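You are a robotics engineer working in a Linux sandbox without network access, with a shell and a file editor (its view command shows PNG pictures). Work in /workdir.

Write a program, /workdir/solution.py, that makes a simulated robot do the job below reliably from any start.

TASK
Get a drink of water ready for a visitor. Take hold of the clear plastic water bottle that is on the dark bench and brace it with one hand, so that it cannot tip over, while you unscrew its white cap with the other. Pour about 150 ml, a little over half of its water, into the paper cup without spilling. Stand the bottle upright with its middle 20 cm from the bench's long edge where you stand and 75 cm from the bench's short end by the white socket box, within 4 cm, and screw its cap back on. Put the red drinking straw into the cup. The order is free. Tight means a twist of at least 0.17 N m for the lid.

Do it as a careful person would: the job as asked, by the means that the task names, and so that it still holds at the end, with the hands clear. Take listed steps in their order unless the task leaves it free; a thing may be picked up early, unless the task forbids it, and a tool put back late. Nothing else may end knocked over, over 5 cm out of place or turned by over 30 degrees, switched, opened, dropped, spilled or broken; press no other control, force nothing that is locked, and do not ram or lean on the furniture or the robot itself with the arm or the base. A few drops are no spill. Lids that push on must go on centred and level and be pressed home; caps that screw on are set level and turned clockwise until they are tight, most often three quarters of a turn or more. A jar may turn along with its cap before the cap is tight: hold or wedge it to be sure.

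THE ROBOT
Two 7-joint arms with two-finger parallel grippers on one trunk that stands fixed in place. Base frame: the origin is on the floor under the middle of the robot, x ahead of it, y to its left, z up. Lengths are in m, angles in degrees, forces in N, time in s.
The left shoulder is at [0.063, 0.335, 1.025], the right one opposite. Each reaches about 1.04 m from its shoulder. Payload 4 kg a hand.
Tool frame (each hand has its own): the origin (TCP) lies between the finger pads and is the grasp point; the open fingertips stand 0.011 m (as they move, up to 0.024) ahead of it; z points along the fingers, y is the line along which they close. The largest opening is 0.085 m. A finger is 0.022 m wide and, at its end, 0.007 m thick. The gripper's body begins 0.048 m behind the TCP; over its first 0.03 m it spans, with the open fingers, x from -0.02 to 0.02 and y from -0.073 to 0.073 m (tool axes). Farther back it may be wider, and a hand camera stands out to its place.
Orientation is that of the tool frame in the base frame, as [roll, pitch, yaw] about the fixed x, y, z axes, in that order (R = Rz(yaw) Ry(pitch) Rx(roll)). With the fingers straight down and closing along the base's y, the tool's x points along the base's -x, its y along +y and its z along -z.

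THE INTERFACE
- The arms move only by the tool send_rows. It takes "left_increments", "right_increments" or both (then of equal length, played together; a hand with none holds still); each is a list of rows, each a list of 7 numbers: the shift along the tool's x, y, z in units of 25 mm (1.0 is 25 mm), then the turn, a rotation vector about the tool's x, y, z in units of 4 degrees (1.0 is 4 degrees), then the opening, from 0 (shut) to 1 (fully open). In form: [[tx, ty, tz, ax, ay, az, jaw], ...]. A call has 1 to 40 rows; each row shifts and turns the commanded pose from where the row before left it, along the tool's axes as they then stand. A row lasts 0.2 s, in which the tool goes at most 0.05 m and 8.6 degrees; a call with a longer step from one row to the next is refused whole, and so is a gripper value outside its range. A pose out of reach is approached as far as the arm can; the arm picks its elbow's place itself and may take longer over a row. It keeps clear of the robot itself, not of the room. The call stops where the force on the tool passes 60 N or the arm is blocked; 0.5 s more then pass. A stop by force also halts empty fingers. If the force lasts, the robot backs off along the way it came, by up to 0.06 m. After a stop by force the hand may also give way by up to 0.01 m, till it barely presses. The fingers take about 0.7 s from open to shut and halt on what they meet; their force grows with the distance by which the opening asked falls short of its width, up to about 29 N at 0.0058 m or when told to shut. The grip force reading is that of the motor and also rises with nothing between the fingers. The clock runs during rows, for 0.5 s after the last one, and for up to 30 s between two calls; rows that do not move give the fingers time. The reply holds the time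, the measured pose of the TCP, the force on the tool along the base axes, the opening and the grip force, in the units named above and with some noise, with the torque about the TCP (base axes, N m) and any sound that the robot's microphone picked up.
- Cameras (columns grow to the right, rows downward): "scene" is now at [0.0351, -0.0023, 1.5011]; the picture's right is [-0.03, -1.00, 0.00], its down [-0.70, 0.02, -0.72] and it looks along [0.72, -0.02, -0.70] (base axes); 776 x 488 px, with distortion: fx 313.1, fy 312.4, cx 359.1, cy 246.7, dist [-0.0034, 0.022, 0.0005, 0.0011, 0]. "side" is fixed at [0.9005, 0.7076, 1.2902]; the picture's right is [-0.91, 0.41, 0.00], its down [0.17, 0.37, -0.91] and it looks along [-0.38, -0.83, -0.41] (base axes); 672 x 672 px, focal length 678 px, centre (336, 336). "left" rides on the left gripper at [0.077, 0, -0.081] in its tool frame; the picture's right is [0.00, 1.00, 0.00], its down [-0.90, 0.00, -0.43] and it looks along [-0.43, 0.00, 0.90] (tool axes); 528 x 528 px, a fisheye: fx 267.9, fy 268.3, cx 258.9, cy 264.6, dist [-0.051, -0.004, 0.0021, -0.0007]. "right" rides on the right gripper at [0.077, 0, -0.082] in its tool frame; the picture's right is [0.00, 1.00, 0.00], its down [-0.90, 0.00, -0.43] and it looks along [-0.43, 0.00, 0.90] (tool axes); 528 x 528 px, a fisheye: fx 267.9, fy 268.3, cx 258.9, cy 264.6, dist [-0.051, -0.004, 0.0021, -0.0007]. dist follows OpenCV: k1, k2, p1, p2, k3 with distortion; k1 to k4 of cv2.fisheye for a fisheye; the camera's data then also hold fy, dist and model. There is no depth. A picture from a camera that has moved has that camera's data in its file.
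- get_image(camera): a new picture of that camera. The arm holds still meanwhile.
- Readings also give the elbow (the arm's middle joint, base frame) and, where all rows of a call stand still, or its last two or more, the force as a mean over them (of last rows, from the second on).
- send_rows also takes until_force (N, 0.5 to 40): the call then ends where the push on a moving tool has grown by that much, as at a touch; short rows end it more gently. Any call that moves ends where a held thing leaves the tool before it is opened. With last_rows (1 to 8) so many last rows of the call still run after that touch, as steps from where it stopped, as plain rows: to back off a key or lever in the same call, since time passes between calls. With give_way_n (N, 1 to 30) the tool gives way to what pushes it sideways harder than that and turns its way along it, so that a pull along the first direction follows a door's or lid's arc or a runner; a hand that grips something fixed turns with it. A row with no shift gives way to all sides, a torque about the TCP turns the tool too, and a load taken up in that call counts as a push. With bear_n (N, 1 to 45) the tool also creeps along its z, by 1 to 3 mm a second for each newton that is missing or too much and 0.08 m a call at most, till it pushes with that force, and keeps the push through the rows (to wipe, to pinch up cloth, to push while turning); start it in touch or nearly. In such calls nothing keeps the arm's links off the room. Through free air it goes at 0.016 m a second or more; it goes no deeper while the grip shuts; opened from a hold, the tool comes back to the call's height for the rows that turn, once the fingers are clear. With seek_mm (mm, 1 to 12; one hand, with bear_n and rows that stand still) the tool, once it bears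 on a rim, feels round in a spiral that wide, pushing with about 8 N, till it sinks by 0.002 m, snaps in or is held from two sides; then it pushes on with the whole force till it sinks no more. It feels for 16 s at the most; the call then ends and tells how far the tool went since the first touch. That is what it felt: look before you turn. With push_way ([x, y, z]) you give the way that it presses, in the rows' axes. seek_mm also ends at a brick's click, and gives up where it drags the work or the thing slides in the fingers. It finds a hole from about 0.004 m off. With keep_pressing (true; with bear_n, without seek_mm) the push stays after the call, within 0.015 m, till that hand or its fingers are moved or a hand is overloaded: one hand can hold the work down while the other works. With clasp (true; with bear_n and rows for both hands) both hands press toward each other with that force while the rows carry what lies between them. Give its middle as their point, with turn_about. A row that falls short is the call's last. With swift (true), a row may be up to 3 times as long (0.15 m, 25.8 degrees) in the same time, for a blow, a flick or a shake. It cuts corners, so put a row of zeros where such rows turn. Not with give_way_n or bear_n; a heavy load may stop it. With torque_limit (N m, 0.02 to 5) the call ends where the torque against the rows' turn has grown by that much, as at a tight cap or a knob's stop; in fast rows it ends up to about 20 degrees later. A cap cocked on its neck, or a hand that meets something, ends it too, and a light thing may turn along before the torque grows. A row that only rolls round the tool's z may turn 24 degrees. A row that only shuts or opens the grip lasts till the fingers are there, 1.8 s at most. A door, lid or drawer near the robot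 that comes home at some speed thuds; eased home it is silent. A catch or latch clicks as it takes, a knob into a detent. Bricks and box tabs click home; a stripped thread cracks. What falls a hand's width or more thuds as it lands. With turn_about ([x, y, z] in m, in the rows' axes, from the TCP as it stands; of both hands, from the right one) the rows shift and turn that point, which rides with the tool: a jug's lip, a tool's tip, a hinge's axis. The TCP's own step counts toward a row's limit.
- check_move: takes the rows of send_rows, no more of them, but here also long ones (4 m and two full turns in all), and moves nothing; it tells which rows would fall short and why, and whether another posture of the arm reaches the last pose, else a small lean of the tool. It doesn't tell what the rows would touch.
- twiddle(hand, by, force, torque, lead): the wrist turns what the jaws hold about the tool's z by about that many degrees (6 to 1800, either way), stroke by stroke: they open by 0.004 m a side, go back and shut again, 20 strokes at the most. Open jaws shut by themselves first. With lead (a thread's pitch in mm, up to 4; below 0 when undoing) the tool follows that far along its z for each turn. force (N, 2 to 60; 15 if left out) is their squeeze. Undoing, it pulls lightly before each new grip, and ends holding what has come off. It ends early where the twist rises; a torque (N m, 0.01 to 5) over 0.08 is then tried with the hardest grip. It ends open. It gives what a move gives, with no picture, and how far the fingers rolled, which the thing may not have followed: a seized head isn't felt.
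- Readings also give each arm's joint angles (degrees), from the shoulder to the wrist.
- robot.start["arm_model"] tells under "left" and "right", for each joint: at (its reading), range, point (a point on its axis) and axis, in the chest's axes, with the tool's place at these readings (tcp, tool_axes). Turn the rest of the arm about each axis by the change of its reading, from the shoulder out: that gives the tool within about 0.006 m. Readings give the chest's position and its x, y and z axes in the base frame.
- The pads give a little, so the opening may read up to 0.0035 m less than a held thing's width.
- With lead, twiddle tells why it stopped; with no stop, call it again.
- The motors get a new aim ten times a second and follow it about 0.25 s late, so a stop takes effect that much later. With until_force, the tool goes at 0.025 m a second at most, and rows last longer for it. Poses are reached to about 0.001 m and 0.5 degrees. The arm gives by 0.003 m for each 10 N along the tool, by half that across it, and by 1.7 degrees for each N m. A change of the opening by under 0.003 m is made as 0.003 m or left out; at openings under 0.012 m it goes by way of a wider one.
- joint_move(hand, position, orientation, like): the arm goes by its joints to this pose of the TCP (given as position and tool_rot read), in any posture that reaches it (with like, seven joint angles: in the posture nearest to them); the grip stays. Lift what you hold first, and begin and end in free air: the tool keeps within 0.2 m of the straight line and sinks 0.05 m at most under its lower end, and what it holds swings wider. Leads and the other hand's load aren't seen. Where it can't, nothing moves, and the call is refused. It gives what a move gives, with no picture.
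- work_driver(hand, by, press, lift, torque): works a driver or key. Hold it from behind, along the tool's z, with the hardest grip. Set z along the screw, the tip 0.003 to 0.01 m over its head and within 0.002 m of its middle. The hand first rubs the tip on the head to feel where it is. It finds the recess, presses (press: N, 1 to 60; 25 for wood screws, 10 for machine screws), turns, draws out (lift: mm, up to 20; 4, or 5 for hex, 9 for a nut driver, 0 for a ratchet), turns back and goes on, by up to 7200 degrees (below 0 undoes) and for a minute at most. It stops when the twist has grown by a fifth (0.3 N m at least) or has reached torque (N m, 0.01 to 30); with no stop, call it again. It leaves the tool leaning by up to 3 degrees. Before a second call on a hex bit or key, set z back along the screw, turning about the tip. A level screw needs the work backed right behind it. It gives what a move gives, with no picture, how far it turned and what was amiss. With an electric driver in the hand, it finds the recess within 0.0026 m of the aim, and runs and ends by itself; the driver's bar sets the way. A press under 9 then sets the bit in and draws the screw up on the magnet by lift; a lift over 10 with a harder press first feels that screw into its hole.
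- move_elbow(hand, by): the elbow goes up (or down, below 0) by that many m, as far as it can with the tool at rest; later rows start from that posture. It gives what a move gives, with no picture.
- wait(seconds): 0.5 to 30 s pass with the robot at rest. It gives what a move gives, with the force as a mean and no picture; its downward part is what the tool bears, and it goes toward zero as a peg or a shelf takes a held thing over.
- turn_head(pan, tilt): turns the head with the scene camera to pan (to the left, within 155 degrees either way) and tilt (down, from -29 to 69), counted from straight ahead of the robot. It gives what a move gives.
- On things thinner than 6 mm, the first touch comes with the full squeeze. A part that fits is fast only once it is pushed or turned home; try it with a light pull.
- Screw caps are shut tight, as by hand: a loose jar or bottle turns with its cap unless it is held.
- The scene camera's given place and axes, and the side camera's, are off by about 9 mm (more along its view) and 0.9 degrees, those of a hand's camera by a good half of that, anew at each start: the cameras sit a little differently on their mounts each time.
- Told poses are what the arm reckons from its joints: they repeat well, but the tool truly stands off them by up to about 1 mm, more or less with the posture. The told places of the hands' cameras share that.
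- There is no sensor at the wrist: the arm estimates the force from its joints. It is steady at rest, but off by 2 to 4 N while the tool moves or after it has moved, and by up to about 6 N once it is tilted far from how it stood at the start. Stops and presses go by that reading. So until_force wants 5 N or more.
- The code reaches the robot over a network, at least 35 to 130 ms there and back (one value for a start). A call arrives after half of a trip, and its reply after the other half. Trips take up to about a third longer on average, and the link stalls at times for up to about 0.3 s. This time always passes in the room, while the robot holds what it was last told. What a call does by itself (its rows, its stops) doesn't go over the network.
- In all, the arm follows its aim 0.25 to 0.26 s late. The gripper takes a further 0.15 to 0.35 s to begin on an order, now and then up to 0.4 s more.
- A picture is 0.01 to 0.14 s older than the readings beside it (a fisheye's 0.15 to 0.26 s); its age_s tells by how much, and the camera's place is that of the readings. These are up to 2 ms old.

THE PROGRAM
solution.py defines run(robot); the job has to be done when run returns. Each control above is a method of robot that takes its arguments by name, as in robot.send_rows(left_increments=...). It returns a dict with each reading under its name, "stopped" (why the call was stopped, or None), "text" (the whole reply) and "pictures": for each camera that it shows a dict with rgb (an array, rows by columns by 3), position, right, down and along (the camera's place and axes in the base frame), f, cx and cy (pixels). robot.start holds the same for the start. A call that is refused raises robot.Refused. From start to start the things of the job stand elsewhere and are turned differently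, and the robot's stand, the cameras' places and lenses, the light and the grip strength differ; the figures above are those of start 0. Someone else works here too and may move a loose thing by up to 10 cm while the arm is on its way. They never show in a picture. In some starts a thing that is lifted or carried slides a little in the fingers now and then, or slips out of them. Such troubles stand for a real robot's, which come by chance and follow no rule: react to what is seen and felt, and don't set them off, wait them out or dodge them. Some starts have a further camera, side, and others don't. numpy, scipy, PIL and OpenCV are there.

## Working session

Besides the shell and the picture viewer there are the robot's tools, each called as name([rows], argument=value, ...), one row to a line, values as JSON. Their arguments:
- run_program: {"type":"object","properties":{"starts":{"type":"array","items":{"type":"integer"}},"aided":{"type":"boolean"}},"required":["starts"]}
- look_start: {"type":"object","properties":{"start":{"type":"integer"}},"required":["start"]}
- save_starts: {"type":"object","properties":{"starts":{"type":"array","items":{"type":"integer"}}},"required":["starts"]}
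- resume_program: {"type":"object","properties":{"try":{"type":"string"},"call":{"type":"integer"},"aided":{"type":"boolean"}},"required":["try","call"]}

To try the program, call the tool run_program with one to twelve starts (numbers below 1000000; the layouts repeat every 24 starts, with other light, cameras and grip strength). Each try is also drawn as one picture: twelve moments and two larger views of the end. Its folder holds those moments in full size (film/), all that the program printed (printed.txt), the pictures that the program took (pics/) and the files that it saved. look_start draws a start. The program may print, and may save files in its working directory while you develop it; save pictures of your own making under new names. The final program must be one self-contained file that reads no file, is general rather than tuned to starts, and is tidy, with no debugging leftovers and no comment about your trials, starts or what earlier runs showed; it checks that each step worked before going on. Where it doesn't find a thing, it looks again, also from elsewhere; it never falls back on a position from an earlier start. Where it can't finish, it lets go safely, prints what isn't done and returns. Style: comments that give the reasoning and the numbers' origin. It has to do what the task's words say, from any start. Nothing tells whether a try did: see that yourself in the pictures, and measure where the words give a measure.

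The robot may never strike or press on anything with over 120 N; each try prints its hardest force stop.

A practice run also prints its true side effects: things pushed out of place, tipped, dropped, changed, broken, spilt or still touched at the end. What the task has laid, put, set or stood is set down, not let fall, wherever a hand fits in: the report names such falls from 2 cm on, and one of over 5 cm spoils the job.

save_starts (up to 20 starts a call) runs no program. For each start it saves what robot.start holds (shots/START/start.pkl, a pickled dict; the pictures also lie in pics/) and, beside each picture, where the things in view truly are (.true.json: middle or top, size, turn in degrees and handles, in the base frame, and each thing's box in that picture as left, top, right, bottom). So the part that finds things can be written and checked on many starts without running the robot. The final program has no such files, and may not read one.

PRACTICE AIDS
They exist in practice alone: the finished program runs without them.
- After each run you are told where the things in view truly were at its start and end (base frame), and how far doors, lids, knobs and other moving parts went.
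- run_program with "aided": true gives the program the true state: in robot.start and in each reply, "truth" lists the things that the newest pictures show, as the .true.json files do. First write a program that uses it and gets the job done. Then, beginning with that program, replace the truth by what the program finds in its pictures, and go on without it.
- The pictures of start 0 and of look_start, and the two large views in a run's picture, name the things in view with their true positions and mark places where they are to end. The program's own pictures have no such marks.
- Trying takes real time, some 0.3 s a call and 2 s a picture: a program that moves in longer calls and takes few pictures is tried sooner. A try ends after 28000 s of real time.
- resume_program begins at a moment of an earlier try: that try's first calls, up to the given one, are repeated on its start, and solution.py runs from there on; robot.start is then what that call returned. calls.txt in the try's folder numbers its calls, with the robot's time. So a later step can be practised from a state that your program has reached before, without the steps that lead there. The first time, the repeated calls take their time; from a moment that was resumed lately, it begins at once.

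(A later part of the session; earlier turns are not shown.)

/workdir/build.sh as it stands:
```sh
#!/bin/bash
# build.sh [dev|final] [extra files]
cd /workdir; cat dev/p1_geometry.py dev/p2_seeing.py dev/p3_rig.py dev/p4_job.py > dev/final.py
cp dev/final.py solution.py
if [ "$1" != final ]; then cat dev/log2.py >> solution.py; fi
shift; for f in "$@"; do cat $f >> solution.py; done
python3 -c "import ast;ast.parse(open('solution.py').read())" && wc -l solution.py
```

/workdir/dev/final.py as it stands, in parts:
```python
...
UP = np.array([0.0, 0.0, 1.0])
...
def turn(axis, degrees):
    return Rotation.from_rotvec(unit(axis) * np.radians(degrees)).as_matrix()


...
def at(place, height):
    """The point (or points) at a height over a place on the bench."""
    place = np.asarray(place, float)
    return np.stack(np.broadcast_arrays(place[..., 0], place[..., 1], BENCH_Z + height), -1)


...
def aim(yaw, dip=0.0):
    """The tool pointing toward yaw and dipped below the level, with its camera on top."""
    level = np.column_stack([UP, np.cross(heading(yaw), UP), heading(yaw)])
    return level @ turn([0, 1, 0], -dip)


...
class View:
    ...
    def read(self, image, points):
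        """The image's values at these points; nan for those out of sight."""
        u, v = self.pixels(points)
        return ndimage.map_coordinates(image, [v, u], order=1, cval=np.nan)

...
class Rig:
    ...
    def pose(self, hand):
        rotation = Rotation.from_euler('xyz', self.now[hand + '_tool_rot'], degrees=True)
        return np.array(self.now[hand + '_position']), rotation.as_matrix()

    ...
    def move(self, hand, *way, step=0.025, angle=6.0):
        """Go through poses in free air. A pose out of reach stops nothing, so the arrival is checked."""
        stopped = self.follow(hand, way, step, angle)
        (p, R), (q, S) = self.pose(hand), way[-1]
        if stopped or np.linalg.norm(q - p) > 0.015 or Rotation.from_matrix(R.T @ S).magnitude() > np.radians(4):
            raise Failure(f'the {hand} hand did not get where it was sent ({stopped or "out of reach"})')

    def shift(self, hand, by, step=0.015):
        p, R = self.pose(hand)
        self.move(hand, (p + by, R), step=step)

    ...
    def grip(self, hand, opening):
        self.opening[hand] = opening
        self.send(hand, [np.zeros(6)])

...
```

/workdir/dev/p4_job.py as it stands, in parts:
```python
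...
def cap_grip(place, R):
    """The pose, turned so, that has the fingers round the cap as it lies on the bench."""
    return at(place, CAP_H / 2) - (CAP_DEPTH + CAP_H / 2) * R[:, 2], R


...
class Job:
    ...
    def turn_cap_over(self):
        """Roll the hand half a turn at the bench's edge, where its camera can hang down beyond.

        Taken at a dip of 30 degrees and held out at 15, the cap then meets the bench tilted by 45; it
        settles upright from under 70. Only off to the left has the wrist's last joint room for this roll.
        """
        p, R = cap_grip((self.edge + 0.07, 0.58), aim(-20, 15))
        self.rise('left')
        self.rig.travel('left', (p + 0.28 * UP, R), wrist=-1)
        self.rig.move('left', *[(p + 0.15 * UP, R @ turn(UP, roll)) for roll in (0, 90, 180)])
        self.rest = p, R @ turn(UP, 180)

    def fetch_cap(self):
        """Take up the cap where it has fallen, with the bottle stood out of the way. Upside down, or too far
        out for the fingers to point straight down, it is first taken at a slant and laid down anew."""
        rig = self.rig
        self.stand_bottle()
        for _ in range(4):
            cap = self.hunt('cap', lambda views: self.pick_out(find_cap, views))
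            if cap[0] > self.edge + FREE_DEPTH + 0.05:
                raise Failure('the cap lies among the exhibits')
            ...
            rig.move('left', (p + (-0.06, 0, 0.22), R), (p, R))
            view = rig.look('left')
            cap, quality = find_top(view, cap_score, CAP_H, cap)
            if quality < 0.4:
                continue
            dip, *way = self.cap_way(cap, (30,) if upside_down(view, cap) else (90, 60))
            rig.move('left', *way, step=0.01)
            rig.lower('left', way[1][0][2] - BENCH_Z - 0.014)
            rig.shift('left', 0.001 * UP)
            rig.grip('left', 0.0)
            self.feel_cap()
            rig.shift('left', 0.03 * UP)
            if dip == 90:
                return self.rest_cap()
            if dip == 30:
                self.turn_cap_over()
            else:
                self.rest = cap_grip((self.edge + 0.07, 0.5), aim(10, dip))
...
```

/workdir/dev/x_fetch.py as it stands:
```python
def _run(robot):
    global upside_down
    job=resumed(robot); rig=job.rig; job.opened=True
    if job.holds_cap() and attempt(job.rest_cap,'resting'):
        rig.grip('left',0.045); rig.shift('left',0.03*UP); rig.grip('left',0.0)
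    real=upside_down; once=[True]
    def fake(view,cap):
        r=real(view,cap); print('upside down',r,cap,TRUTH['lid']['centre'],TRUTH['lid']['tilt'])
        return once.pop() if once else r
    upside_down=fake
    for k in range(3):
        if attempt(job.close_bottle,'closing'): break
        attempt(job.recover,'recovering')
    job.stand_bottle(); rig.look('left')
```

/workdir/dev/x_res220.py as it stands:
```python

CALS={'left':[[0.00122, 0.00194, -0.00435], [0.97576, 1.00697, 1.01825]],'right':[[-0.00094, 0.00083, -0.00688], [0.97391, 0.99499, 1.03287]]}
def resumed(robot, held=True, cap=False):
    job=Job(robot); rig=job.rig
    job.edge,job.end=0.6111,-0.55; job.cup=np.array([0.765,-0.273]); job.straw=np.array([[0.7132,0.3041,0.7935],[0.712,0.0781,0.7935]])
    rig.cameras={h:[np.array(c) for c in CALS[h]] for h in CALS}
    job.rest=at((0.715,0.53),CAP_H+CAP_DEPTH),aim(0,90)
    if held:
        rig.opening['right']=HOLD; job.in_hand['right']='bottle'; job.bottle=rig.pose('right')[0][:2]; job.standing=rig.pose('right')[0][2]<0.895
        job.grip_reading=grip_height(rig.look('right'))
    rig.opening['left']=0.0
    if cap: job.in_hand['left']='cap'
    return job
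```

```bash
cd /workdir && ls runs | tail -8; grep -n -v '^      >' runs/040*/log.txt | cut -c1-210 | sed -n 1,140p
```

```text
035_start221
035_start222
035_start223
036_start220
037_start220
038_start220
039_start220
040_start220
1:  2 pic 0 right  tle[0.707, 0.095, 0.929]/0 cup[0.765, -0.273, 0.846]/0 raw[0.71, 0.187, 0.793]/90 lid[0.664, 0.463, 1.012]/0
3:  3 121.5 send_ l rest_cap [0.6912, 0.5305, 0.8168] q [-18, 60, 1, 50, -1, 70, 18] F [-0.3, -0.4, 0.0] w 0.0312 24.3 
4:  4 122.8 send_ l  [0.6914, 0.5304, 0.8177] q [-18, 60, 1, 49, -1, 70, 18] F [-0.7, -0.3, 0.0] w 0.0451 0.0 
5:  5 124.0 send_ l  [0.6912, 0.5311, 0.8481] q [-18, 58, 1, 48, -1, 74, 18] F [-0.8, 0.1, -1.1] w 0.0451 0.0 
6:  6 125.3 send_ l  [0.6915, 0.5308, 0.8472] q [-18, 59, 1, 47, -1, 74, 18] F [-0.6, 0.2, -0.9] w 0.0 14.2 
7:  7 126.1 send_ r carry [0.7035, 0.0945, 0.9195] q [47, 65, -3, 91, -42, -73, 18] F [-2.9, -2.2, -2.7] w 0.0571 13.5 
8:  8 128.3 send_ r carry [0.7572, 0.1483, 0.9211] q [41, 67, -1, 82, -22, -62, 12] F [-3.3, -1.7, -2.6] w 0.0571 13.6 
9: 10 pic 1 right check_hold<carry<stand_bottle<fetch_cap<close_bottle tle[0.76, 0.149, 0.931]/0 cup[0.765, -0.273, 0.846]/0 raw[0.71, 0.187, 0.793]/90 lid[0.689, 0.532, 0.796]/0
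11: 11 130.8 send_ r carry [0.8104, 0.2003, 0.9189] q [34, 72, -2, 66, 1, -49, 1] F [-3.9, -2.6, -3.4] w 0.0571 13.5 
12: 13 pic 2 right check_hold<carry<stand_bottle<fetch_cap<close_bottle tle[0.814, 0.202, 0.93]/0 cup[0.765, -0.273, 0.846]/0 raw[0.71, 0.187, 0.793]/90 lid[0.689, 0.532, 0.796]/0
14: 14 135.6 send_ r set_down [0.8114, 0.2, 0.8817] q [34, 76, -2, 64, 1, -50, 1] F [-2.3, -1.2, -0.9] w 0.0571 12.7 
15: 15 137.7 send_ r set_down [0.8108, 0.1992, 0.8803] q [34, 77, -2, 64, 1, -50, 1] F [-3.0, -2.4, 0.5] w 0.0852 0.0 
16: 16 139.7 send_ r back_off [0.7299, 0.1415, 0.8809] q [34, 70, -2, 89, 1, -68, 2] F [-2.8, -1.5, 0.4] w 0.0852 0.0 
17: 17 142.2 send_ r back_off [0.7278, 0.1406, 1.1091] q [34, 37, -2, 86, -2, -18, 3] F [-2.9, -1.2, -0.2] w 0.0852 0.0 
18: 19 pic 3 right stand_bottle<fetch_cap<close_bottle tle[0.814, 0.202, 0.89]/0 cup[0.765, -0.273, 0.846]/0 raw[0.71, 0.187, 0.793]/90 lid[0.689, 0.532, 0.796]/0
20: 20 146.1 send_ l rise [0.6543, 0.5184, 1.0906] q [-18, 51, 1, 18, -1, 111, 18] F [0.6, 0.2, -0.4] w 0.0 14.7 
21: 21 150.6 joint l hunt [0.5203, 0.3303, 1.2001] q [-11, -9, -2, 103, -20, 45, 28] F [0.8, -1.4, -3.0] w 0.0 14.1 
22: 22 154.3 joint r hunt [0.5199, -0.2201, 1.2005] q [18, -8, 2, 102, 7, 41, -10] F [-1.1, -1.4, -0.3] w 0.0852 0.1 
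23: 24 pic 4 left hunt<fetch_cap<close_bottle tle[0.814, 0.202, 0.89]/0 cup[0.765, -0.273, 0.846]/0 raw[0.71, 0.187, 0.793]/90
24: 26 pic 5 right hunt<fetch_cap<close_bottle tle[0.814, 0.202, 0.89]/0 cup[0.765, -0.273, 0.846]/0 raw[0.71, 0.187, 0.793]/90
31: 27 158.4 send_ l fetch_cap [0.5203, 0.3301, 1.2] q [-11, -9, -2, 103, -20, 45, 28] F [-1.8, -1.3, -3.8] w 0.0496 0.0 
32: 28 163.0 send_ l fetch_cap [0.6732, 0.5304, 0.8669] q [-15, 39, 5, 96, -12, 16, 10] F [-2.0, -2.6, -0.8] w 0.0496 0.1 
33: 30 pic 6 left fetch_cap<close_bottle tle[0.814, 0.202, 0.89]/0 cup[0.765, -0.273, 0.846]/0 raw[0.71, 0.187, 0.793]/90 lid[0.689, 0.532, 0.796]/0
36: 31 166.9 send_ l fetch_cap [0.6762, 0.5281, 0.8138] q [-23, 53, -7, 119, -2, -52, 6] F [-1.7, -3.0, -2.4] w 0.0496 0.0 
37: 32 168.4 send_ l fetch_cap [0.676, 0.528, 0.8101] q [-23, 54, -6, 119, -2, -53, 6] F [-1.3, -3.6, -1.4] w 0.0496 0.3 stopped in row 5 (left hand): the force on the tool changed by as much as was asked; the 
38: 33 169.2 send_ l fetch_cap [0.6759, 0.528, 0.811] q [-23, 53, -6, 119, -2, -52, 6] F [-0.8, -3.2, -2.9] w 0.0496 0.1 
39: 34 171.0 send_ l fetch_cap [0.6762, 0.528, 0.8115] q [-23, 53, -6, 119, -2, -52, 6] F [-0.3, -2.0, -0.1] w 0.0316 24.8 
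40: 35 172.2 send_ l fetch_cap [0.676, 0.5282, 0.8411] q [-23, 49, -6, 120, -3, -48, 6] F [-0.9, -3.5, -2.5] w 0.0316 25.0 
41: 36 174.9 send_ l rise [0.6364, 0.5153, 1.0905] q [-22, 12, -5, 115, -6, -7, 7] F [-0.7, -2.3, -3.2] w 0.0316 24.7 
42:   REFUSED joint_move was refused (it found no way there; nothing moved)
43: 38 178.1 send_ l turn_cap_over [0.667, 0.585, 1.0796] q [-85, 80, -99, 94, 56, 25, 23] F [-0.9, -3.2, -5.7] w 0.0316 24.6 
44: 39 179.8 send_ l turn_cap_over [0.667, 0.5851, 0.9758] q [-86, 89, -92, 98, 63, 19, 27] F [-1.0, -3.9, -5.3] w 0.0 20.2 heard: thud | stopped in row 5 (left hand): the held thing left the tool; the commande
45: 40 182.2 send_ l rise [0.6298, 0.5705, 1.0898] q [-90, 77, -100, 100, 55, 23, 21] F [-0.9, -3.7, -6.0] w 0.0 20.3 
46: 41 188.0 joint l hunt [0.5198, 0.3303, 1.2005] q [-10, -9, -1, 103, -20, 45, 28] F [0.0, -1.4, -3.5] w 0.0 19.7 
47: 42 188.9 joint r hunt [0.5202, -0.22, 1.2005] q [18, -8, 2, 102, 7, 41, -10] F [-1.3, -1.2, 0.6] w 0.0852 0.1 
48: 44 pic 7 left hunt<fetch_cap<close_bottle tle[0.814, 0.202, 0.89]/0 cup[0.765, -0.273, 0.846]/0 raw[0.71, 0.187, 0.793]/90
49: 46 pic 8 right hunt<fetch_cap<close_bottle tle[0.814, 0.202, 0.89]/0 cup[0.765, -0.273, 0.846]/0 raw[0.71, 0.187, 0.793]/90
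56: 47 193.0 send_ l fetch_cap [0.5199, 0.3304, 1.2004] q [-10, -9, -1, 103, -20, 45, 28] F [0.0, -1.3, -3.5] w 0.0496 0.1 
57: 48 198.0 send_ l fetch_cap [0.652, 0.5783, 0.8661] q [-20, 38, 5, 96, -12, 16, 11] F [-1.7, -2.8, -1.2] w 0.0496 0.0 
58: 50 pic 9 left fetch_cap<close_bottle 
61: 51 201.9 send_ l fetch_cap [0.6561, 0.5768, 0.8142] q [-27, 53, -6, 119, -2, -52, 6] F [-2.3, -4.1, -1.5] w 0.0496 0.0 
62: 52 203.3 send_ l fetch_cap [0.6564, 0.577, 0.8102] q [-27, 54, -6, 119, -2, -53, 6] F [-1.6, -4.3, -0.4] w 0.0496 0.1 stopped in row 4 (left hand): the force on the tool changed by as much as was asked; the
63: 53 204.1 send_ l fetch_cap [0.6563, 0.5767, 0.811] q [-26, 54, -6, 119, -2, -53, 6] F [-1.7, -3.8, -1.7] w 0.0496 0.2 
64: 54 205.5 send_ l fetch_cap [0.6564, 0.5767, 0.8114] q [-26, 54, -6, 119, -2, -53, 6] F [-1.8, -4.1, -1.6] w 0.0312 25.0 
65: 55 206.7 send_ l fetch_cap [0.6561, 0.5769, 0.8407] q [-26, 49, -6, 120, -3, -49, 6] F [-1.6, -3.1, -3.7] w 0.0312 0.1 
66: 56 209.6 send_ l rise [0.6195, 0.5618, 1.0906] q [-25, 12, -3, 115, -6, -8, 7] F [-0.8, -2.3, -3.4] w 0.0312 24.5 
67: 57 217.3 joint l turn_cap_over [0.6671, 0.5855, 1.0802] q [-48, 36, 0, 95, 87, -63, -51] F [0.2, -2.4, -4.4] w 0.0312 24.8 
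68: 58 225.3 send_ l turn_cap_over [0.6655, 0.5852, 0.95] q [-40, 50, 12, 100, 75, -74, 146] F [-1.7, -2.2, -4.8] w 0.0312 24.5 
69: 59 226.9 send_ l lay_down [0.6667, 0.5854, 0.8252] q [-41, 65, 11, 96, 69, -77, 158] F [-1.1, -2.8, -4.7] w 0.0312 24.9 
70: 60 229.3 send_ l lay_down [0.6668, 0.5848, 0.8074] q [-41, 68, 11, 95, 68, -77, 160] F [-0.7, -4.8, -3.0] w 0.0312 25.5 stopped in row 9 (left hand): the force on the tool changed by as much as was asked; t
71: 61 230.4 send_ l lay_down [0.6667, 0.5848, 0.8074] q [-41, 68, 11, 95, 68, -77, 160] F [-0.5, -4.8, -3.5] w 0.0504 0.0 
72: 62 233.4 send_ l rise [0.6306, 0.5687, 1.0895] q [-40, 32, 14, 102, 84, -72, 130] F [-2.0, -2.9, -4.9] w 0.0504 0.1 
73: 63 240.9 joint l hunt [0.5199, 0.3297, 1.2008] q [-9, -9, 0, 103, -19, 44, 27] F [-0.1, -2.6, -3.6] w 0.0504 0.1 
74: 64 241.8 joint r hunt [0.5203, -0.22, 1.2005] q [18, -8, 2, 102, 7, 41, -10] F [-2.3, -1.5, 1.1] w 0.0852 0.0 
75: 66 pic 10 left hunt<fetch_cap<close_bottle tle[0.814, 0.202, 0.89]/0 cup[0.765, -0.273, 0.846]/0 raw[0.71, 0.187, 0.793]/90
76: 68 pic 11 right hunt<fetch_cap<close_bottle tle[0.814, 0.202, 0.89]/0 cup[0.765, -0.273, 0.846]/0 raw[0.71, 0.187, 0.793]/90
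83: 69 245.2 send_ l fetch_cap [0.52, 0.33, 1.2004] q [-9, -9, 0, 103, -19, 45, 27] F [-0.1, -2.6, -3.7] w 0.0504 0.1 
84: 70 250.2 send_ l fetch_cap [0.6589, 0.5698, 0.8648] q [-18, 39, 6, 95, -14, 16, 12] F [-1.3, -2.4, 0.4] w 0.0504 0.1 
85: 72 pic 12 left fetch_cap<close_bottle tle[0.814, 0.202, 0.89]/0 cup[0.765, -0.273, 0.846]/0 raw[0.71, 0.187, 0.793]/90 lid[0.672, 0.574, 0.796]/0
88: 73 254.4 send_ l fetch_cap [0.6716, 0.5745, 0.8214] q [-18, 60, 11, 50, -10, 71, 5] F [0.3, -0.3, 1.8] w 0.0504 0.1 
89: 74 255.9 send_ l fetch_cap [0.6721, 0.5748, 0.8106] q [-18, 60, 11, 51, -10, 69, 5] F [-1.2, -1.2, 4.4] w 0.0504 0.1 
90: 75 256.7 send_ l fetch_cap [0.6721, 0.5748, 0.8106] q [-18, 60, 11, 51, -10, 69, 5] F [-0.7, -1.0, 3.5] w 0.0504 0.8 
91: 76 258.7 send_ l fetch_cap [0.6727, 0.5746, 0.8135] q [-18, 60, 11, 51, -10, 70, 6] F [0.0, -1.4, 4.7] w 0.0312 24.8 
92: 77 259.8 send_ l fetch_cap [0.6713, 0.5749, 0.8395] q [-18, 58, 11, 49, -10, 73, 5] F [0.7, -1.0, -1.5] w 0.0312 24.5 
93: 78 261.2 send_ l rest_cap [0.6919, 0.5297, 0.8168] q [-15, 60, 7, 49, -6, 71, 20] F [-1.1, 1.1, 1.0] w 0.0312 24.4 
94: 79 266.5 joint r take_bottle [0.6987, 0.121, 1.1051] q [34, 39, -1, 100, 0, -46, 0] F [-3.6, -1.8, -0.1] w 0.0852 0.0 
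95: 81 pic 13 right take_bottle<brace_bottle<close_bottle tle[0.814, 0.202, 0.89]/0 cup[0.765, -0.273, 0.846]/0 raw[0.71, 0.187, 0.793]/90 lid[0.691, 0.53, 0.8]/0
98: 82 269.3 send_ r take_bottle [0.7143, 0.133, 0.9955] q [35, 53, -1, 97, 0, -58, 1] F [-3.4, -2.3, 0.3] w 0.0852 0.0 
99: 84 pic 14 right take_bottle<brace_bottle<close_bottle tle[0.814, 0.202, 0.89]/0 cup[0.765, -0.273, 0.846]/0 raw[0.71, 0.187, 0.793]/90 lid[0.691, 0.53, 0.799]/0
102: 85 272.2 send_ r take_bottle [0.7304, 0.1441, 0.8847] q [35, 69, -1, 89, 0, -68, 0] F [-2.9, -2.4, 0.8] w 0.0852 0.1 
103: 87 pic 15 right take_bottle<brace_bottle<close_bottle tle[0.814, 0.202, 0.89]/0 cup[0.765, -0.273, 0.846]/0 raw[0.71, 0.187, 0.793]/90 lid[0.691, 0.53, 0.8]/0
106: 88 275.4 send_ r take_bottle [0.8132, 0.2021, 0.8845] q [35, 76, 0, 63, 0, -50, 0] F [-2.1, -3.0, 0.9] w 0.0852 0.1 
107: 90 pic 16 right close_on_bottle<take_bottle<brace_bottle<close_bottle tle[0.814, 0.202, 0.89]/0 cup[0.765, -0.273, 0.846]/0 raw[0.71, 0.187, 0.793]/90 lid[0.691, 0.53, 0.8]/0
109: 91 277.4 send_ r close_on_bottle [0.8123, 0.2011, 0.8847] q [35, 76, 0, 64, 0, -50, 0] F [-3.2, -1.6, 1.0] w 0.0852 0.0 
110: 92 279.3 send_ r close_on_bottle [0.8122, 0.2011, 0.8852] q [35, 76, 0, 64, 0, -50, 0] F [-3.7, -1.8, 1.3] w 0.0571 12.7 
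111: 94 pic 17 right close_on_bottle<take_bottle<brace_bottle<close_bottle tle[0.815, 0.202, 0.89]/0 cup[0.765, -0.273, 0.846]/0 raw[0.71, 0.187, 0.793]/90 lid[0.691, 0.53, 0.8]/0
113: 95 281.9 send_ r carry [0.8128, 0.2015, 0.9194] q [35, 72, -1, 66, 0, -48, 0] F [-2.8, -1.8, -2.3] w 0.0569 12.7 
114: 96 283.7 send_ r carry [0.7473, 0.2801, 0.9199] q [40, 72, -2, 66, 0, -48, 2] F [-2.5, -2.4, -2.5] w 0.0569 12.7 
115: 98 pic 18 right check_hold<carry<brace_bottle<close_bottle tle[0.749, 0.282, 0.925]/0 cup[0.765, -0.273, 0.846]/0 raw[0.71, 0.187, 0.793]/90 lid[0.691, 0.53, 0.8]/0
117: 99 286.6 send_ r carry [0.68, 0.3603, 0.9188] q [47, 73, -3, 64, 0, -46, 2] F [-3.7, -1.8, -2.6] w 0.0569 12.1 
118:101 pic 19 right check_hold<carry<brace_bottle<close_bottle tle[0.683, 0.362, 0.925]/0 cup[0.765, -0.273, 0.846]/0 raw[0.71, 0.187, 0.793]/90 lid[0.691, 0.53, 0.8]/0
120:102 291.4 send_ r set_down [0.6814, 0.3608, 0.8853] q [47, 77, -3, 61, 1, -48, 2] F [-1.8, -2.2, 2.5] w 0.0569 12.7 stopped in row 13 (right hand): the force on the tool changed by as much as was asked; the
121:103 292.8 send_ r set_down [0.6814, 0.3608, 0.8852] q [47, 77, -3, 61, 1, -48, 2] F [-2.1, -2.8, 1.9] w 0.0852 0.1 
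122:105 pic 20 right close_on_bottle<brace_bottle<close_bottle tle[0.683, 0.363, 0.89]/0 cup[0.765, -0.273, 0.846]/0 raw[0.71, 0.187, 0.793]/90 lid[0.691, 0.53, 0.8]/0
124:106 294.7 send_ r close_on_bottle [0.6814, 0.3608, 0.8853] q [47, 77, -3, 61, 1, -48, 2] F [-2.2, -2.9, 1.9] w 0.0852 0.1 
125:107 297.0 send_ r close_on_bottle [0.6812, 0.3607, 0.8855] q [47, 77, -3, 61, 1, -48, 2] F [-2.4, -3.3, 4.4] w 0.0569 13.0 
126:109 pic 21 right close_on_bottle<brace_bottle<close_bottle tle[0.684, 0.363, 0.891]/0 cup[0.765, -0.273, 0.846]/0 raw[0.71, 0.187, 0.793]/90 lid[0.691, 0.53, 0.8]/0
128:110 300.8 send_ l park_left [0.6605, 0.4605, 1.0289] q [-10, 46, 7, 41, -5, 94, 14] F [-0.4, -0.6, -0.4] w 0.0312 25.2 
129:111 303.7 send_ l sight_top [0.6815, 0.3968, 1.0282] q [-9, 48, -10, 36, 7, 95, 93] F [0.2, 0.6, 0.0] w 0.0312 25.2 
130:113 pic 22 left sight_top<close_bottle tle[0.684, 0.363, 0.89]/0 cup[0.765, -0.273, 0.846]/0 raw[0.71, 0.187, 0.793]/90 lid[0.681, 0.396, 1.016]/0
132:114 310.1 send_ l sight_top [0.6807, 0.3263, 1.0291] q [7, 48, 21, 38, -15, 96, -82] F [-0.3, -0.2, -0.7] w 0.0312 24.6 
133:116 pic 23 left sight_top<close_bottle tle[0.684, 0.363, 0.891]/0 cup[0.765, -0.273, 0.846]/0 raw[0.71, 0.187, 0.793]/90 lid[0.68, 0.327, 1.016]/0
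135:117 314.2 send_ l sight_top [0.6817, 0.3622, 1.0266] q [-2, 47, 5, 38, -4, 95, 4] F [0.5, -2.4, 0.2] w 0.0312 24.6 
138:118 315.5 send_ l seat_cap [0.6775, 0.3611, 1.0195] q [-1, 46, 5, 41, -4, 92, 5] F [-0.4, -1.0, -0.4] w 0.0312 24.6 
139:119 317.2 send_ l seat_cap [0.6773, 0.3614, 1.0102] q [-1, 46, 5, 43, -3, 91, 5] F [-0.3, -1.7, 1.9] w 0.0312 24.8 stopped in row 6 (left hand): the force on the tool changed by as much as was asked; the co
140:120 318.6 send_ l seat_cap [0.6842, 0.3623, 1.0191] q [-2, 48, 5, 39, -4, 94, 5] F [-0.1, 0.3, 0.0] w 0.0312 24.9 
141:121 320.7 send_ l seat_cap [0.6845, 0.3623, 1.0049] q [-1, 48, 5, 42, -4, 91, 5] F [0.3, 0.6, 1.1] w 0.0312 24.6 stopped in row 8 (left hand): the force on the tool changed by as much as was asked; the comm
142:122 350.2 twidd l close_bottle [0.6842, 0.3618, 1.0028] q [-4, 48, -3, 41, 2, 92, 38] F [0.8, 0.3, -0.3] w 0.0464 0.0 fingers rolled: 250.0 | strokes: 4 | stopped: the twist at the wrist rose to the torque 
143:123 351.4 send_ l park_left [0.6842, 0.362, 1.0283] q [-4, 49, -3, 35, 2, 97, 38] F [-0.3, -0.9, -1.4] w 0.0504 0.2 
144:124 352.8 send_ l park_left [0.6616, 0.4405, 1.03] q [-11, 45, 0, 42, 0, 93, 28] F [0.1, -2.4, -0.2] w 0.0504 0.1 
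145:125 353.9 send_ l park_left [0.661, 0.4605, 1.0293] q [-11, 46, 4, 40, -2, 94, 14] F [0.0, -0.7, 0.3] w 0.0504 0.0 
146:127 pic 24 left cap_is_on<close_bottle tle[0.683, 0.362, 0.891]/0 cup[0.765, -0.273, 0.846]/0 raw[0.71, 0.187, 0.793]/90 lid[0.683, 0.362, 0.989]/0
149:128 358.0 send_ l close_bottle [0.5195, 0.3296, 1.1984] q [-12, -9, -2, 104, -20, 44, 28] F [-1.0, -3.2, -2.4] w 0.0504 0.1 
150:129 359.4 send_ r carry [0.6814, 0.3607, 0.9196] q [47, 73, -3, 63, 1, -46, 2] F [-2.9, -2.7, -3.2] w 0.0564 11.8 
151:130 361.1 send_ r carry [0.7466, 0.2799, 0.9207] q [40, 72, -2, 66, 1, -48, 1] F [-3.4, -3.0, -2.2] w 0.0564 11.5 
152:132 pic 25 right check_hold<carry<stand_bottle tle[0.748, 0.281, 0.926]/0 cup[0.765, -0.273, 0.846]/0 raw[0.71, 0.187, 0.793]/90 lid[0.748, 0.282, 1.024]/0
154:133 364.1 send_ r carry [0.8103, 0.1995, 0.9198] q [35, 72, 0, 66, -1, -48, 0] F [-4.0, -2.2, -2.2] w 0.0564 11.4 
155:135 pic 26 right check_hold<carry<stand_bottle tle[0.812, 0.201, 0.926]/0 cup[0.765, -0.273, 0.846]/0 raw[0.71, 0.187, 0.793]/90 lid[0.812, 0.201, 1.024]/0
157:136 368.4 send_ r set_down [0.811, 0.2, 0.8849] q [35, 76, 0, 64, -1, -50, 1] F [-2.7, -2.3, 1.8] w 0.0564 10.9 
158:137 370.4 send_ r set_down [0.8109, 0.2001, 0.8847] q [35, 76, 0, 64, -1, -50, 1] F [-2.2, -2.2, 0.3] w 0.0852 0.0 
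159:138 372.3 send_ r back_off [0.7284, 0.1432, 0.8818] q [35, 69, -1, 89, -1, -68, 1] F [-2.8, -2.2, 0.4] w 0.0852 0.0 
160:139 374.9 send_ r back_off [0.729, 0.142, 1.109] q [35, 37, -1, 85, -3, -18, 3] F [-2.5, -2.1, 0.0] w 0.0852 0.1 
161:141 pic 27 right stand_bottle tle[0.812, 0.201, 0.89]/0 cup[0.765, -0.273, 0.846]/0 raw[0.71, 0.187, 0.793]/90 lid[0.812, 0.201, 0.989]/0
163:143 pic 28 left  tle[0.812, 0.201, 0.89]/0 cup[0.765, -0.273, 0.846]/0 raw[0.71, 0.187, 0.793]/90 lid[0.812, 0.201, 0.989]/0
```

```bash
cd /workdir && python3 - <<'E'
s=open('dev/p4_job.py').read()
old=s[s.index("        p, R = cap_grip((self.edge + 0.07, 0.58), aim(-20, 15))"):s.index("    def fetch_cap")]
new='''        (p, R), (q, S) = cap_grip((self.edge + 0.07, 0.58), aim(-20, 15)), self.rig.pose('left')
        # At a height of 0.16 the hand passes over the cup, and its wrist stays bent upward.
        back = q - (q[0] - p[0]) * S[:, 2] / S[0, 2]
        self.rig.move('left', (at(q, 0.16), S), (at(back, 0.16), S),
                      *[(at(p, 0.16), R @ turn(UP, roll)) for roll in (0, 90, 180)])
        self.rest = p, R @ turn(UP, 180)

'''
s=s.replace(old,new)
s=s.replace("""            rig.shift('left', 0.001 * UP)
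            rig.grip('left', 0.0)""","""            rig.shift('left', 0.002 * UP)
            rig.grip('left', 0.0)""")
open('dev/p4_job.py','w').write(s)
E
./build.sh dev dev/x_res220.py dev/x_fetch.py
```

```text
1394 solution.py
```

resume_program(try="035_start220", call=60, aided=true)

```text
start 220: the program crashed; ended at 363 s after 132 calls; force stops 0; side effects: water is still touched; picture: runs/041_start220/film.png
truly, at the start (base frame, m): water bottle middle [0.816, 0.084, 0.89], turned 113.0 degrees; paper cup middle [0.765, -0.273, 0.846], turned -148.0 degrees; demo bench top [0.99, 0.14, 0.79], turned -90.0 degrees; drinking straw middle [0.71, 0.187, 0.793], turned 0.0 degrees
truly, at the end (base frame, m): water bottle middle [0.749, 0.283, 0.902], turned 116.0 degrees; paper cup middle [0.765, -0.273, 0.846], turned -148.0 degrees; demo bench top [0.99, 0.14, 0.79], turned -90.0 degrees; drinking straw middle [0.71, 0.187, 0.793], turned 0.0 degrees; lid middle [0.744, 0.279, 1.0], turned 25.0 degrees; flag desk stand middle [0.925, 0.26, 0.806], turned -90.0 degrees; flag desk stand middle [0.93, 0.35, 0.806], turned -90.0 degrees; locating pin middle [0.948, 0.157, 0.845], turned -90.0 degrees; locating pin middle [0.948, 0.139, 0.845], turned -90.0 degrees; pin block middle [0.93, 0.13, 0.803], turned -90.0 degrees; locating pin middle [0.948, 0.121, 0.845], turned -90.0 degrees; locating pin middle [0.948, 0.103, 0.845], turned -90.0 degrees; bolt middle [1.065, 0.365, 0.803], turned 0.0 degrees; parts bin middle [1.065, 0.35, 0.822], turned -90.0 degrees; hex key middle [0.92, 0.02, 0.792], turned -10.0 degrees; kitchen scale tare button middle [1.044, 0.095, 0.809], slid to -0.0 (shut 0.0, open 0.002)
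truly, parts that move: kitchen scale tare button slides from 0 (shut) to 2 (open) mm: -0 at the start, -0 to -0 on the way, -0 at the end; button slides from 0 (shut) to 2 (open) mm: -0 at the start, -0 to -0 on the way, -0 at the end
upside down False [0.6911 0.5355] [0.692, 0.535, 0.796] 0
upside down True [0.6834 0.5801] [0.684, 0.579, 0.796] 180
upside down False [0.6741 0.5769] [0.674, 0.576, 0.796] 0
Traceback (most recent call last):
  File "solution.py", line 1364, in run
    try: _run(robot)
         ~~~~^^^^^^^
  File "solution.py", line 1394, in _run
    job.stand_bottle(); rig.look('left')
    ~~~~~~~~~~~~~~~~^^
  File "solution.py", line 1109, in stand_bottle
    self.carry(goal, radial('right', goal))
    ~~~~~~~~~~^^^^^^^^^^^^^^^^^^^^^^^^^^^^^
  File "solution.py", line 771, in carry
    self.check_hold()
    ~~~~~~~~~~~~~~~^^
  File "solution.py", line 748, in check_hold
    raise Failure('the bottle has slid in the fingers')
<run_path>.Failure: the bottle has slid in the fingers
```

```bash
cd /workdir && grep -v '^      >' runs/041*/log.txt | grep -E 'turn_cap|lay_down|fetch_cap \[|REFUS|twidd|seat_cap' | cut -c1-190
```

```text
 27 157.2 send_ l fetch_cap [0.5203, 0.3298, 1.1998] q [-8, -9, 1, 103, -19, 44, 28] F [-0.8, -1.8, -3.3] w 0.0496 0.1 
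 28 162.0 send_ l fetch_cap [0.6745, 0.5334, 0.865] q [-15, 39, 5, 94, -11, 17, 10] F [-1.8, -1.4, -0.6] w 0.0496 0.1 
 31 165.9 send_ l fetch_cap [0.6774, 0.5311, 0.8136] q [-23, 53, -6, 119, -3, -52, 7] F [-2.9, -3.6, -1.1] w 0.0496 0.1 
 32 167.5 send_ l fetch_cap [0.678, 0.5309, 0.81] q [-23, 54, -6, 118, -2, -53, 6] F [-1.9, -2.3, -1.2] w 0.0496 0.2 stopped in row 5 (left hand): the force on the tool changed by as much as
 33 168.2 send_ l fetch_cap [0.678, 0.5308, 0.8112] q [-23, 54, -6, 118, -2, -53, 6] F [-1.2, -2.4, -3.1] w 0.0496 0.1 
 34 170.1 send_ l fetch_cap [0.6776, 0.5309, 0.8122] q [-23, 53, -6, 118, -3, -52, 7] F [0.0, -4.4, -2.6] w 0.0316 25.0 
 35 171.2 send_ l fetch_cap [0.6777, 0.5309, 0.8416] q [-23, 49, -6, 119, -3, -48, 7] F [-1.8, -2.7, -3.7] w 0.0316 24.9 
 36 176.6 send_ l turn_cap_over [0.6659, 0.5859, 0.9507] q [-65, 54, -27, 98, 89, -48, 24] F [-1.4, -3.1, -4.3] w 0.0316 24.6 
 37 181.5 send_ l turn_cap_over [0.6657, 0.5857, 0.951] q [-64, 53, -26, 98, 88, -49, 150] F [-1.6, -3.6, -6.1] w 0.0316 24.9 
 38 183.3 send_ l lay_down [0.6673, 0.5852, 0.8251] q [-62, 69, -23, 95, 84, -50, 166] F [-1.4, -3.2, -3.6] w 0.0316 24.5 
 39 185.7 send_ l lay_down [0.6675, 0.5857, 0.8077] q [-62, 71, -23, 94, 83, -51, 167] F [-0.2, -1.8, -3.4] w 0.0316 24.6 stopped in row 9 (left hand): the force on the tool changed by as mu
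 40 186.8 send_ l lay_down [0.6673, 0.5857, 0.8074] q [-62, 71, -23, 94, 83, -51, 167] F [-0.2, -1.9, -4.2] w 0.0496 0.0 
 48 200.8 send_ l fetch_cap [0.5201, 0.3297, 1.2005] q [-9, -9, 0, 103, -19, 45, 28] F [-1.3, -0.6, -4.6] w 0.0496 0.1 
 49 205.8 send_ l fetch_cap [0.667, 0.5752, 0.8659] q [-18, 40, 6, 93, -13, 18, 12] F [-1.5, -2.2, 0.8] w 0.0496 0.1 
 52 209.9 send_ l fetch_cap [0.6709, 0.5754, 0.813] q [-29, 54, -9, 117, -3, -51, 9] F [-0.1, -4.3, -2.0] w 0.0496 0.0 
 53 211.3 send_ l fetch_cap [0.6711, 0.575, 0.8099] q [-28, 54, -9, 117, -3, -51, 9] F [-1.4, -2.9, -1.5] w 0.0496 0.1 stopped in row 4 (left hand): the force on the tool changed by as much 
 54 212.1 send_ l fetch_cap [0.6712, 0.5751, 0.8121] q [-28, 54, -9, 117, -3, -51, 9] F [-1.4, -3.0, -2.6] w 0.0496 0.0 
 55 213.8 send_ l fetch_cap [0.6712, 0.5751, 0.8122] q [-28, 54, -9, 117, -3, -51, 9] F [-1.4, -3.0, -2.5] w 0.0312 24.9 
 56 215.0 send_ l fetch_cap [0.6711, 0.5751, 0.8422] q [-28, 50, -9, 118, -4, -47, 9] F [-1.0, -3.1, -2.5] w 0.0312 24.5 
 57 220.5 send_ l turn_cap_over [0.6668, 0.5857, 0.9491] q [-71, 58, -39, 98, 95, -38, 24] F [-0.8, -2.4, -5.1] w 0.0312 24.8 
 58 225.5 send_ l turn_cap_over [0.6669, 0.5853, 0.9496] q [-75, 60, -46, 98, 99, -33, 149] F [-2.8, -2.1, -4.4] w 0.0312 24.9 
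 59 227.1 send_ l lay_down [0.6663, 0.5859, 0.8248] q [-74, 76, -43, 94, 97, -33, 165] F [-0.2, -3.2, -5.5] w 0.0312 24.5 
 60 229.4 send_ l lay_down [0.6663, 0.5859, 0.8078] q [-74, 78, -43, 94, 97, -33, 166] F [-2.0, -3.7, -3.0] w 0.0312 24.8 stopped in row 9 (left hand): the force on the tool changed by as mu
 61 230.8 send_ l lay_down [0.6663, 0.5858, 0.8078] q [-74, 78, -43, 94, 97, -33, 166] F [-1.8, -3.7, -3.6] w 0.0504 0.0 
 69 245.3 send_ l fetch_cap [0.52, 0.3301, 1.1998] q [-9, -9, 0, 103, -19, 44, 28] F [-0.2, -2.4, -3.4] w 0.0504 0.2 
 70 250.2 send_ l fetch_cap [0.659, 0.5742, 0.8662] q [-18, 39, 6, 95, -13, 17, 11] F [-1.6, -2.2, 0.1] w 0.0504 0.1 
 73 254.2 send_ l fetch_cap [0.6742, 0.5768, 0.8215] q [-19, 60, 8, 50, -8, 70, 4] F [0.6, -0.7, 1.7] w 0.0504 0.0 
 74 255.8 send_ l fetch_cap [0.6745, 0.577, 0.8107] q [-19, 60, 8, 50, -8, 69, 4] F [-0.4, -0.2, 3.3] w 0.0504 0.2 
 75 256.6 send_ l fetch_cap [0.6745, 0.577, 0.8107] q [-19, 60, 8, 50, -8, 69, 4] F [0.1, -0.2, 2.9] w 0.0504 0.1 
 76 258.4 send_ l fetch_cap [0.6747, 0.5761, 0.8133] q [-19, 60, 8, 50, -8, 69, 4] F [-0.3, -0.7, 5.9] w 0.0312 24.7 
 77 259.6 send_ l fetch_cap [0.6742, 0.5766, 0.8401] q [-19, 59, 8, 49, -8, 73, 4] F [1.3, 0.8, -1.4] w 0.0312 24.7 
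118 316.1 send_ l seat_cap [0.6773, 0.3615, 1.0197] q [-2, 46, 3, 42, -2, 92, 4] F [-0.8, -0.3, -0.1] w 0.0312 25.0 
119 317.7 send_ l seat_cap [0.6773, 0.3609, 1.0101] q [-2, 46, 3, 43, -2, 91, 4] F [0.1, -1.9, 1.6] w 0.0312 24.5 stopped in row 5 (left hand): the force on the tool changed by as much as wa
120 319.1 send_ l seat_cap [0.684, 0.3621, 1.0188] q [-2, 48, 3, 38, -2, 95, 4] F [-1.7, 0.4, -0.1] w 0.0312 24.7 
121 321.2 send_ l seat_cap [0.6845, 0.3624, 1.0046] q [-2, 48, 3, 41, -2, 92, 4] F [-0.6, -0.3, 2.2] w 0.0312 23.9 stopped in row 8 (left hand): the force on the tool changed by as much as w
122 351.0 twidd l close_bottle [0.684, 0.3631, 1.0017] q [-4, 48, -4, 41, 3, 92, 36] F [0.3, 0.1, -0.6] w 0.0464 0.1 fingers rolled: 251.0 | strokes: 4 | stopped: the twist at the wrist rose
```

```bash
cd /workdir && ./build.sh dev
```

```text
1367 solution.py
```

run_program(starts=[214,220,201,203,206,209,212,217], aided=true)

```text
start 214: the program ran to its end; ended at 376 s after 207 calls; force stops 0; side effects: none; picture: runs/042_start214/film.png
truly, at the start (base frame, m): water bottle middle [0.721, -0.06, 0.89], turned -89.0 degrees; paper cup middle [0.861, -0.228, 0.846], turned -76.0 degrees; demo bench top [1.04, 0.09, 0.79], turned -90.0 degrees; drinking straw middle [0.76, 0.137, 0.793], turned 0.0 degrees; lid middle [0.721, -0.06, 0.988], turned -89.0 degrees
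truly, at the end (base frame, m): water bottle middle [0.862, 0.154, 0.89], turned -74.0 degrees; paper cup middle [0.861, -0.228, 0.846], turned -76.0 degrees; demo bench top [1.04, 0.09, 0.79], turned -90.0 degrees; drinking straw middle [0.836, -0.209, 0.892], turned -127.0 degrees; small checkered flag middle [0.984, -0.527, 0.937], turned 90.0 degrees; flag cloth middle [1.026, -0.509, 0.968], its own corners [[0.985, -0.523, 0.949], [1.059, -0.485, 0.889], [1.066, -0.573, 0.94], [0.988, -0.52, 1.05]], 37% lying open; sponge middle [0.96, -0.37, 0.806]; lid middle [0.862, 0.154, 0.988], turned -164.0 degrees; flag desk stand middle [0.98, -0.53, 0.806], turned -90.0 degrees
truly, parts that move: button slides from 0 (shut) to 2 (open) mm: -0 at the start, -0 to -0 on the way, -0 at the end; kitchen scale tare button slides from 0 (shut) to 2 (open) mm: -0 at the start, -0 to -0 on the way, -0 at the end; turntable plate turns from 0 (shut) to 360 (open) degrees: 0 at the start, 0 to 0 on the way, 0 at the end
The drink is ready.

start 220: the program ran to its end; ended at 375 s after 220 calls; force stops 0; side effects: none; picture: runs/042_start220/film.png
truly, at the start (base frame, m): water bottle middle [0.816, 0.084, 0.89], turned 113.0 degrees; paper cup middle [0.765, -0.273, 0.846], turned -148.0 degrees; demo bench top [0.99, 0.14, 0.79], turned -90.0 degrees; drinking straw middle [0.71, 0.187, 0.793], turned 0.0 degrees
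truly, at the end (base frame, m): water bottle middle [0.812, 0.199, 0.89], turned 109.0 degrees; paper cup middle [0.765, -0.273, 0.846], turned -148.0 degrees; demo bench top [0.99, 0.14, 0.79], turned -90.0 degrees; drinking straw middle [0.744, -0.25, 0.892], turned -152.0 degrees; lid middle [0.812, 0.199, 0.989], turned 22.0 degrees; small checkered flag middle [0.934, -0.477, 0.937], turned 90.0 degrees; flag cloth middle [0.976, -0.458, 0.968], its own corners [[0.935, -0.473, 0.949], [1.009, -0.435, 0.889], [1.016, -0.523, 0.94], [0.938, -0.47, 1.05]], 37% lying open
truly, parts that move: kitchen scale tare button slides from 0 (shut) to 2 (open) mm: -0 at the start, -0 to -0 on the way, -0 at the end; button slides from 0 (shut) to 2 (open) mm: -0 at the start, -0 to -0 on the way, -0 at the end; turntable plate turns from 0 (shut) to 360 (open) degrees: 0 at the start, 0 to 0 on the way, 0 at the end
The drink is ready.

start 201: the program ran to its end; ended at 350 s after 197 calls; force stops 0; side effects: none; picture: runs/042_start201/film.png
truly, at the start (base frame, m): water bottle middle [0.684, 0.033, 0.89], turned 89.0 degrees; paper cup middle [0.902, -0.117, 0.846], turned -163.0 degrees; demo bench top [1.04, 0.14, 0.79], turned -90.0 degrees; drinking straw middle [0.76, 0.187, 0.793], turned 0.0 degrees; lid middle [0.684, 0.033, 0.988], turned 89.0 degrees
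truly, at the end (base frame, m): water bottle middle [0.854, 0.204, 0.89], turned 106.0 degrees; paper cup middle [0.902, -0.117, 0.846], turned -163.0 degrees; demo bench top [1.04, 0.14, 0.79], turned -90.0 degrees; drinking straw middle [0.874, -0.101, 0.893], turned -110.0 degrees; small checkered flag middle [0.984, -0.477, 0.937], turned 90.0 degrees; flag cloth middle [1.026, -0.459, 0.968], its own corners [[0.985, -0.473, 0.949], [1.059, -0.435, 0.889], [1.066, -0.523, 0.94], [0.988, -0.47, 1.05]], 37% lying open; sponge middle [0.96, -0.32, 0.806]; flag desk stand middle [0.98, -0.48, 0.806], turned -90.0 degrees; lid middle [0.854, 0.204, 0.989], turned 16.0 degrees
truly, parts that move: button slides from 0 (shut) to 2 (open) mm: -0 at the start, -0 to -0 on the way, -0 at the end; kitchen scale tare button slides from 0 (shut) to 2 (open) mm: -0 at the start, -0 to -0 on the way, -0 at the end; turntable plate turns from 0 (shut) to 360 (open) degrees: 0 at the start, 0 to 0 on the way, 0 at the end
The drink is ready.

start 203: the program ran to its end; ended at 359 s after 211 calls; force stops 0; side effects: none; picture: runs/042_start203/film.png
truly, at the start (base frame, m): water bottle middle [0.876, -0.149, 0.89], turned -96.0 degrees; paper cup middle [0.7, -0.326, 0.846], turned -15.0 degrees; demo bench top [0.99, 0.09, 0.79], turned -90.0 degrees; drinking straw middle [0.71, 0.137, 0.793], turned 0.0 degrees
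truly, at the end (base frame, m): water bottle middle [0.804, 0.147, 0.89], turned -74.0 degrees; paper cup middle [0.7, -0.326, 0.846], turned -15.0 degrees; demo bench top [0.99, 0.09, 0.79], turned -90.0 degrees; drinking straw middle [0.695, -0.357, 0.892], turned -139.0 degrees; lid middle [0.804, 0.147, 0.989], turned -163.0 degrees
truly, parts that move: button slides from 0 (shut) to 2 (open) mm: -0 at the start, -0 to -0 on the way, -0 at the end; turntable plate turns from 0 (shut) to 360 (open) degrees: 0 at the start, 0 to 0 on the way, 0 at the end; kitchen scale tare button slides from 0 (shut) to 2 (open) mm: -0 at the start, -0 to -0 on the way, -0 at the end
The drink is ready.

start 206: the program ran to its end; ended at 362 s after 208 calls; force stops 0; side effects: none; picture: runs/042_start206/film.png
truly, at the start (base frame, m): water bottle middle [0.702, -0.101, 0.89], turned -49.0 degrees; paper cup middle [0.818, -0.266, 0.846], turned 34.0 degrees; demo bench top [1.04, 0.04, 0.79], turned -90.0 degrees; drinking straw middle [0.76, 0.087, 0.793], turned 0.0 degrees; lid middle [0.702, -0.101, 0.988], turned -49.0 degrees
truly, at the end (base frame, m): water bottle middle [0.86, 0.099, 0.89], turned -17.0 degrees; paper cup middle [0.818, -0.266, 0.846], turned 34.0 degrees; demo bench top [1.04, 0.04, 0.79], turned -90.0 degrees; drinking straw middle [0.792, -0.249, 0.892], turned -120.0 degrees; small checkered flag middle [0.984, -0.577, 0.937], turned 90.0 degrees; flag cloth middle [1.026, -0.558, 0.968], its own corners [[0.985, -0.573, 0.949], [1.06, -0.535, 0.889], [1.067, -0.623, 0.94], [0.988, -0.57, 1.05]], 37% lying open
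truly, parts that move: kitchen scale tare button slides from 0 (shut) to 2 (open) mm: -0 at the start, -0 to -0 on the way, -0 at the end; button slides from 0 (shut) to 2 (open) mm: -0 at the start, -0 to -0 on the way, -0 at the end; turntable plate turns from 0 (shut) to 360 (open) degrees: 0 at the start, 0 to 0 on the way, 0 at the end
The drink is ready.

start 209: the program ran to its end; ended at 386 s after 211 calls; force stops 0; side effects: none; picture: runs/042_start209/film.png
truly, at the start (base frame, m): water bottle middle [0.868, -0.051, 0.89], turned -135.0 degrees; paper cup middle [0.7, -0.416, 0.846], turned -16.0 degrees; demo bench top [1.04, 0.04, 0.79], turned -90.0 degrees; drinking straw middle [0.76, 0.087, 0.793], turned 0.0 degrees
truly, at the end (base frame, m): water bottle middle [0.862, 0.102, 0.89], turned -137.0 degrees; paper cup middle [0.7, -0.416, 0.846], turned -16.0 degrees; demo bench top [1.04, 0.04, 0.79], turned -90.0 degrees; drinking straw middle [0.683, -0.443, 0.892], turned -143.0 degrees
truly, parts that move: button slides from 0 (shut) to 2 (open) mm: -0 at the start, -0 to -0 on the way, -0 at the end; turntable plate turns from 0 (shut) to 360 (open) degrees: 0 at the start, 0 to 0 on the way, 0 at the end; kitchen scale tare button slides from 0 (shut) to 2 (open) mm: -0 at the start, -0 to -0 on the way, -0 at the end
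The drink is ready.

start 212: the program ran to its end; ended at 391 s after 238 calls; force stops 0; side effects: none; picture: runs/042_start212/film.png
truly, at the start (base frame, m): water bottle middle [0.955, -0.125, 0.89], turned 151.0 degrees; paper cup middle [0.774, -0.247, 0.846], turned 120.0 degrees; demo bench top [1.04, 0.09, 0.79], turned -90.0 degrees; drinking straw middle [0.76, 0.137, 0.793], turned 0.0 degrees
truly, at the end (base frame, m): water bottle middle [0.863, 0.152, 0.89], turned -165.0 degrees; paper cup middle [0.774, -0.247, 0.846], turned 120.0 degrees; demo bench top [1.04, 0.09, 0.79], turned -90.0 degrees; drinking straw middle [0.805, -0.251, 0.892], turned -133.0 degrees; small checkered flag middle [0.984, -0.527, 0.937], turned 90.0 degrees; lid middle [0.863, 0.152, 0.988], turned 100.0 degrees
truly, parts that move: button slides from 0 (shut) to 2 (open) mm: -0 at the start, -0 to -0 on the way, -0 at the end; turntable plate turns from 0 (shut) to 360 (open) degrees: 0 at the start, 0 to 0 on the way, 0 at the end; kitchen scale tare button slides from 0 (shut) to 2 (open) mm: -0 at the start, -0 to -0 on the way, -0 at the end
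While screwing the cap back on: the bottle has slid in the fingers.
The drink is ready.

start 217: the program ran to its end; ended at 388 s after 233 calls; force stops 0; side effects: none; picture: runs/042_start217/film.png
truly, at the start (base frame, m): water bottle middle [0.827, -0.113, 0.89], turned 122.0 degrees; paper cup middle [0.784, -0.327, 0.846], turned 17.0 degrees; demo bench top [1.04, 0.04, 0.79], turned -90.0 degrees; drinking straw middle [0.76, 0.087, 0.793], turned 0.0 degrees
truly, at the end (base frame, m): water bottle middle [0.863, 0.104, 0.89], turned 133.0 degrees; paper cup middle [0.784, -0.327, 0.846], turned 17.0 degrees; demo bench top [1.04, 0.04, 0.79], turned -90.0 degrees; drinking straw middle [0.758, -0.309, 0.892], turned -129.0 degrees; small checkered flag middle [0.984, -0.577, 0.937], turned 90.0 degrees
truly, parts that move: button slides from 0 (shut) to 2 (open) mm: -0 at the start, -0 to -0 on the way, -0 at the end; turntable plate turns from 0 (shut) to 360 (open) degrees: 0 at the start, 0 to 0 on the way, 0 at the end; kitchen scale tare button slides from 0 (shut) to 2 (open) mm: -0 at the start, -0 to -0 on the way, -0 at the end
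While pouring the water: the bottle has slid in the fingers.
The drink is ready.
```

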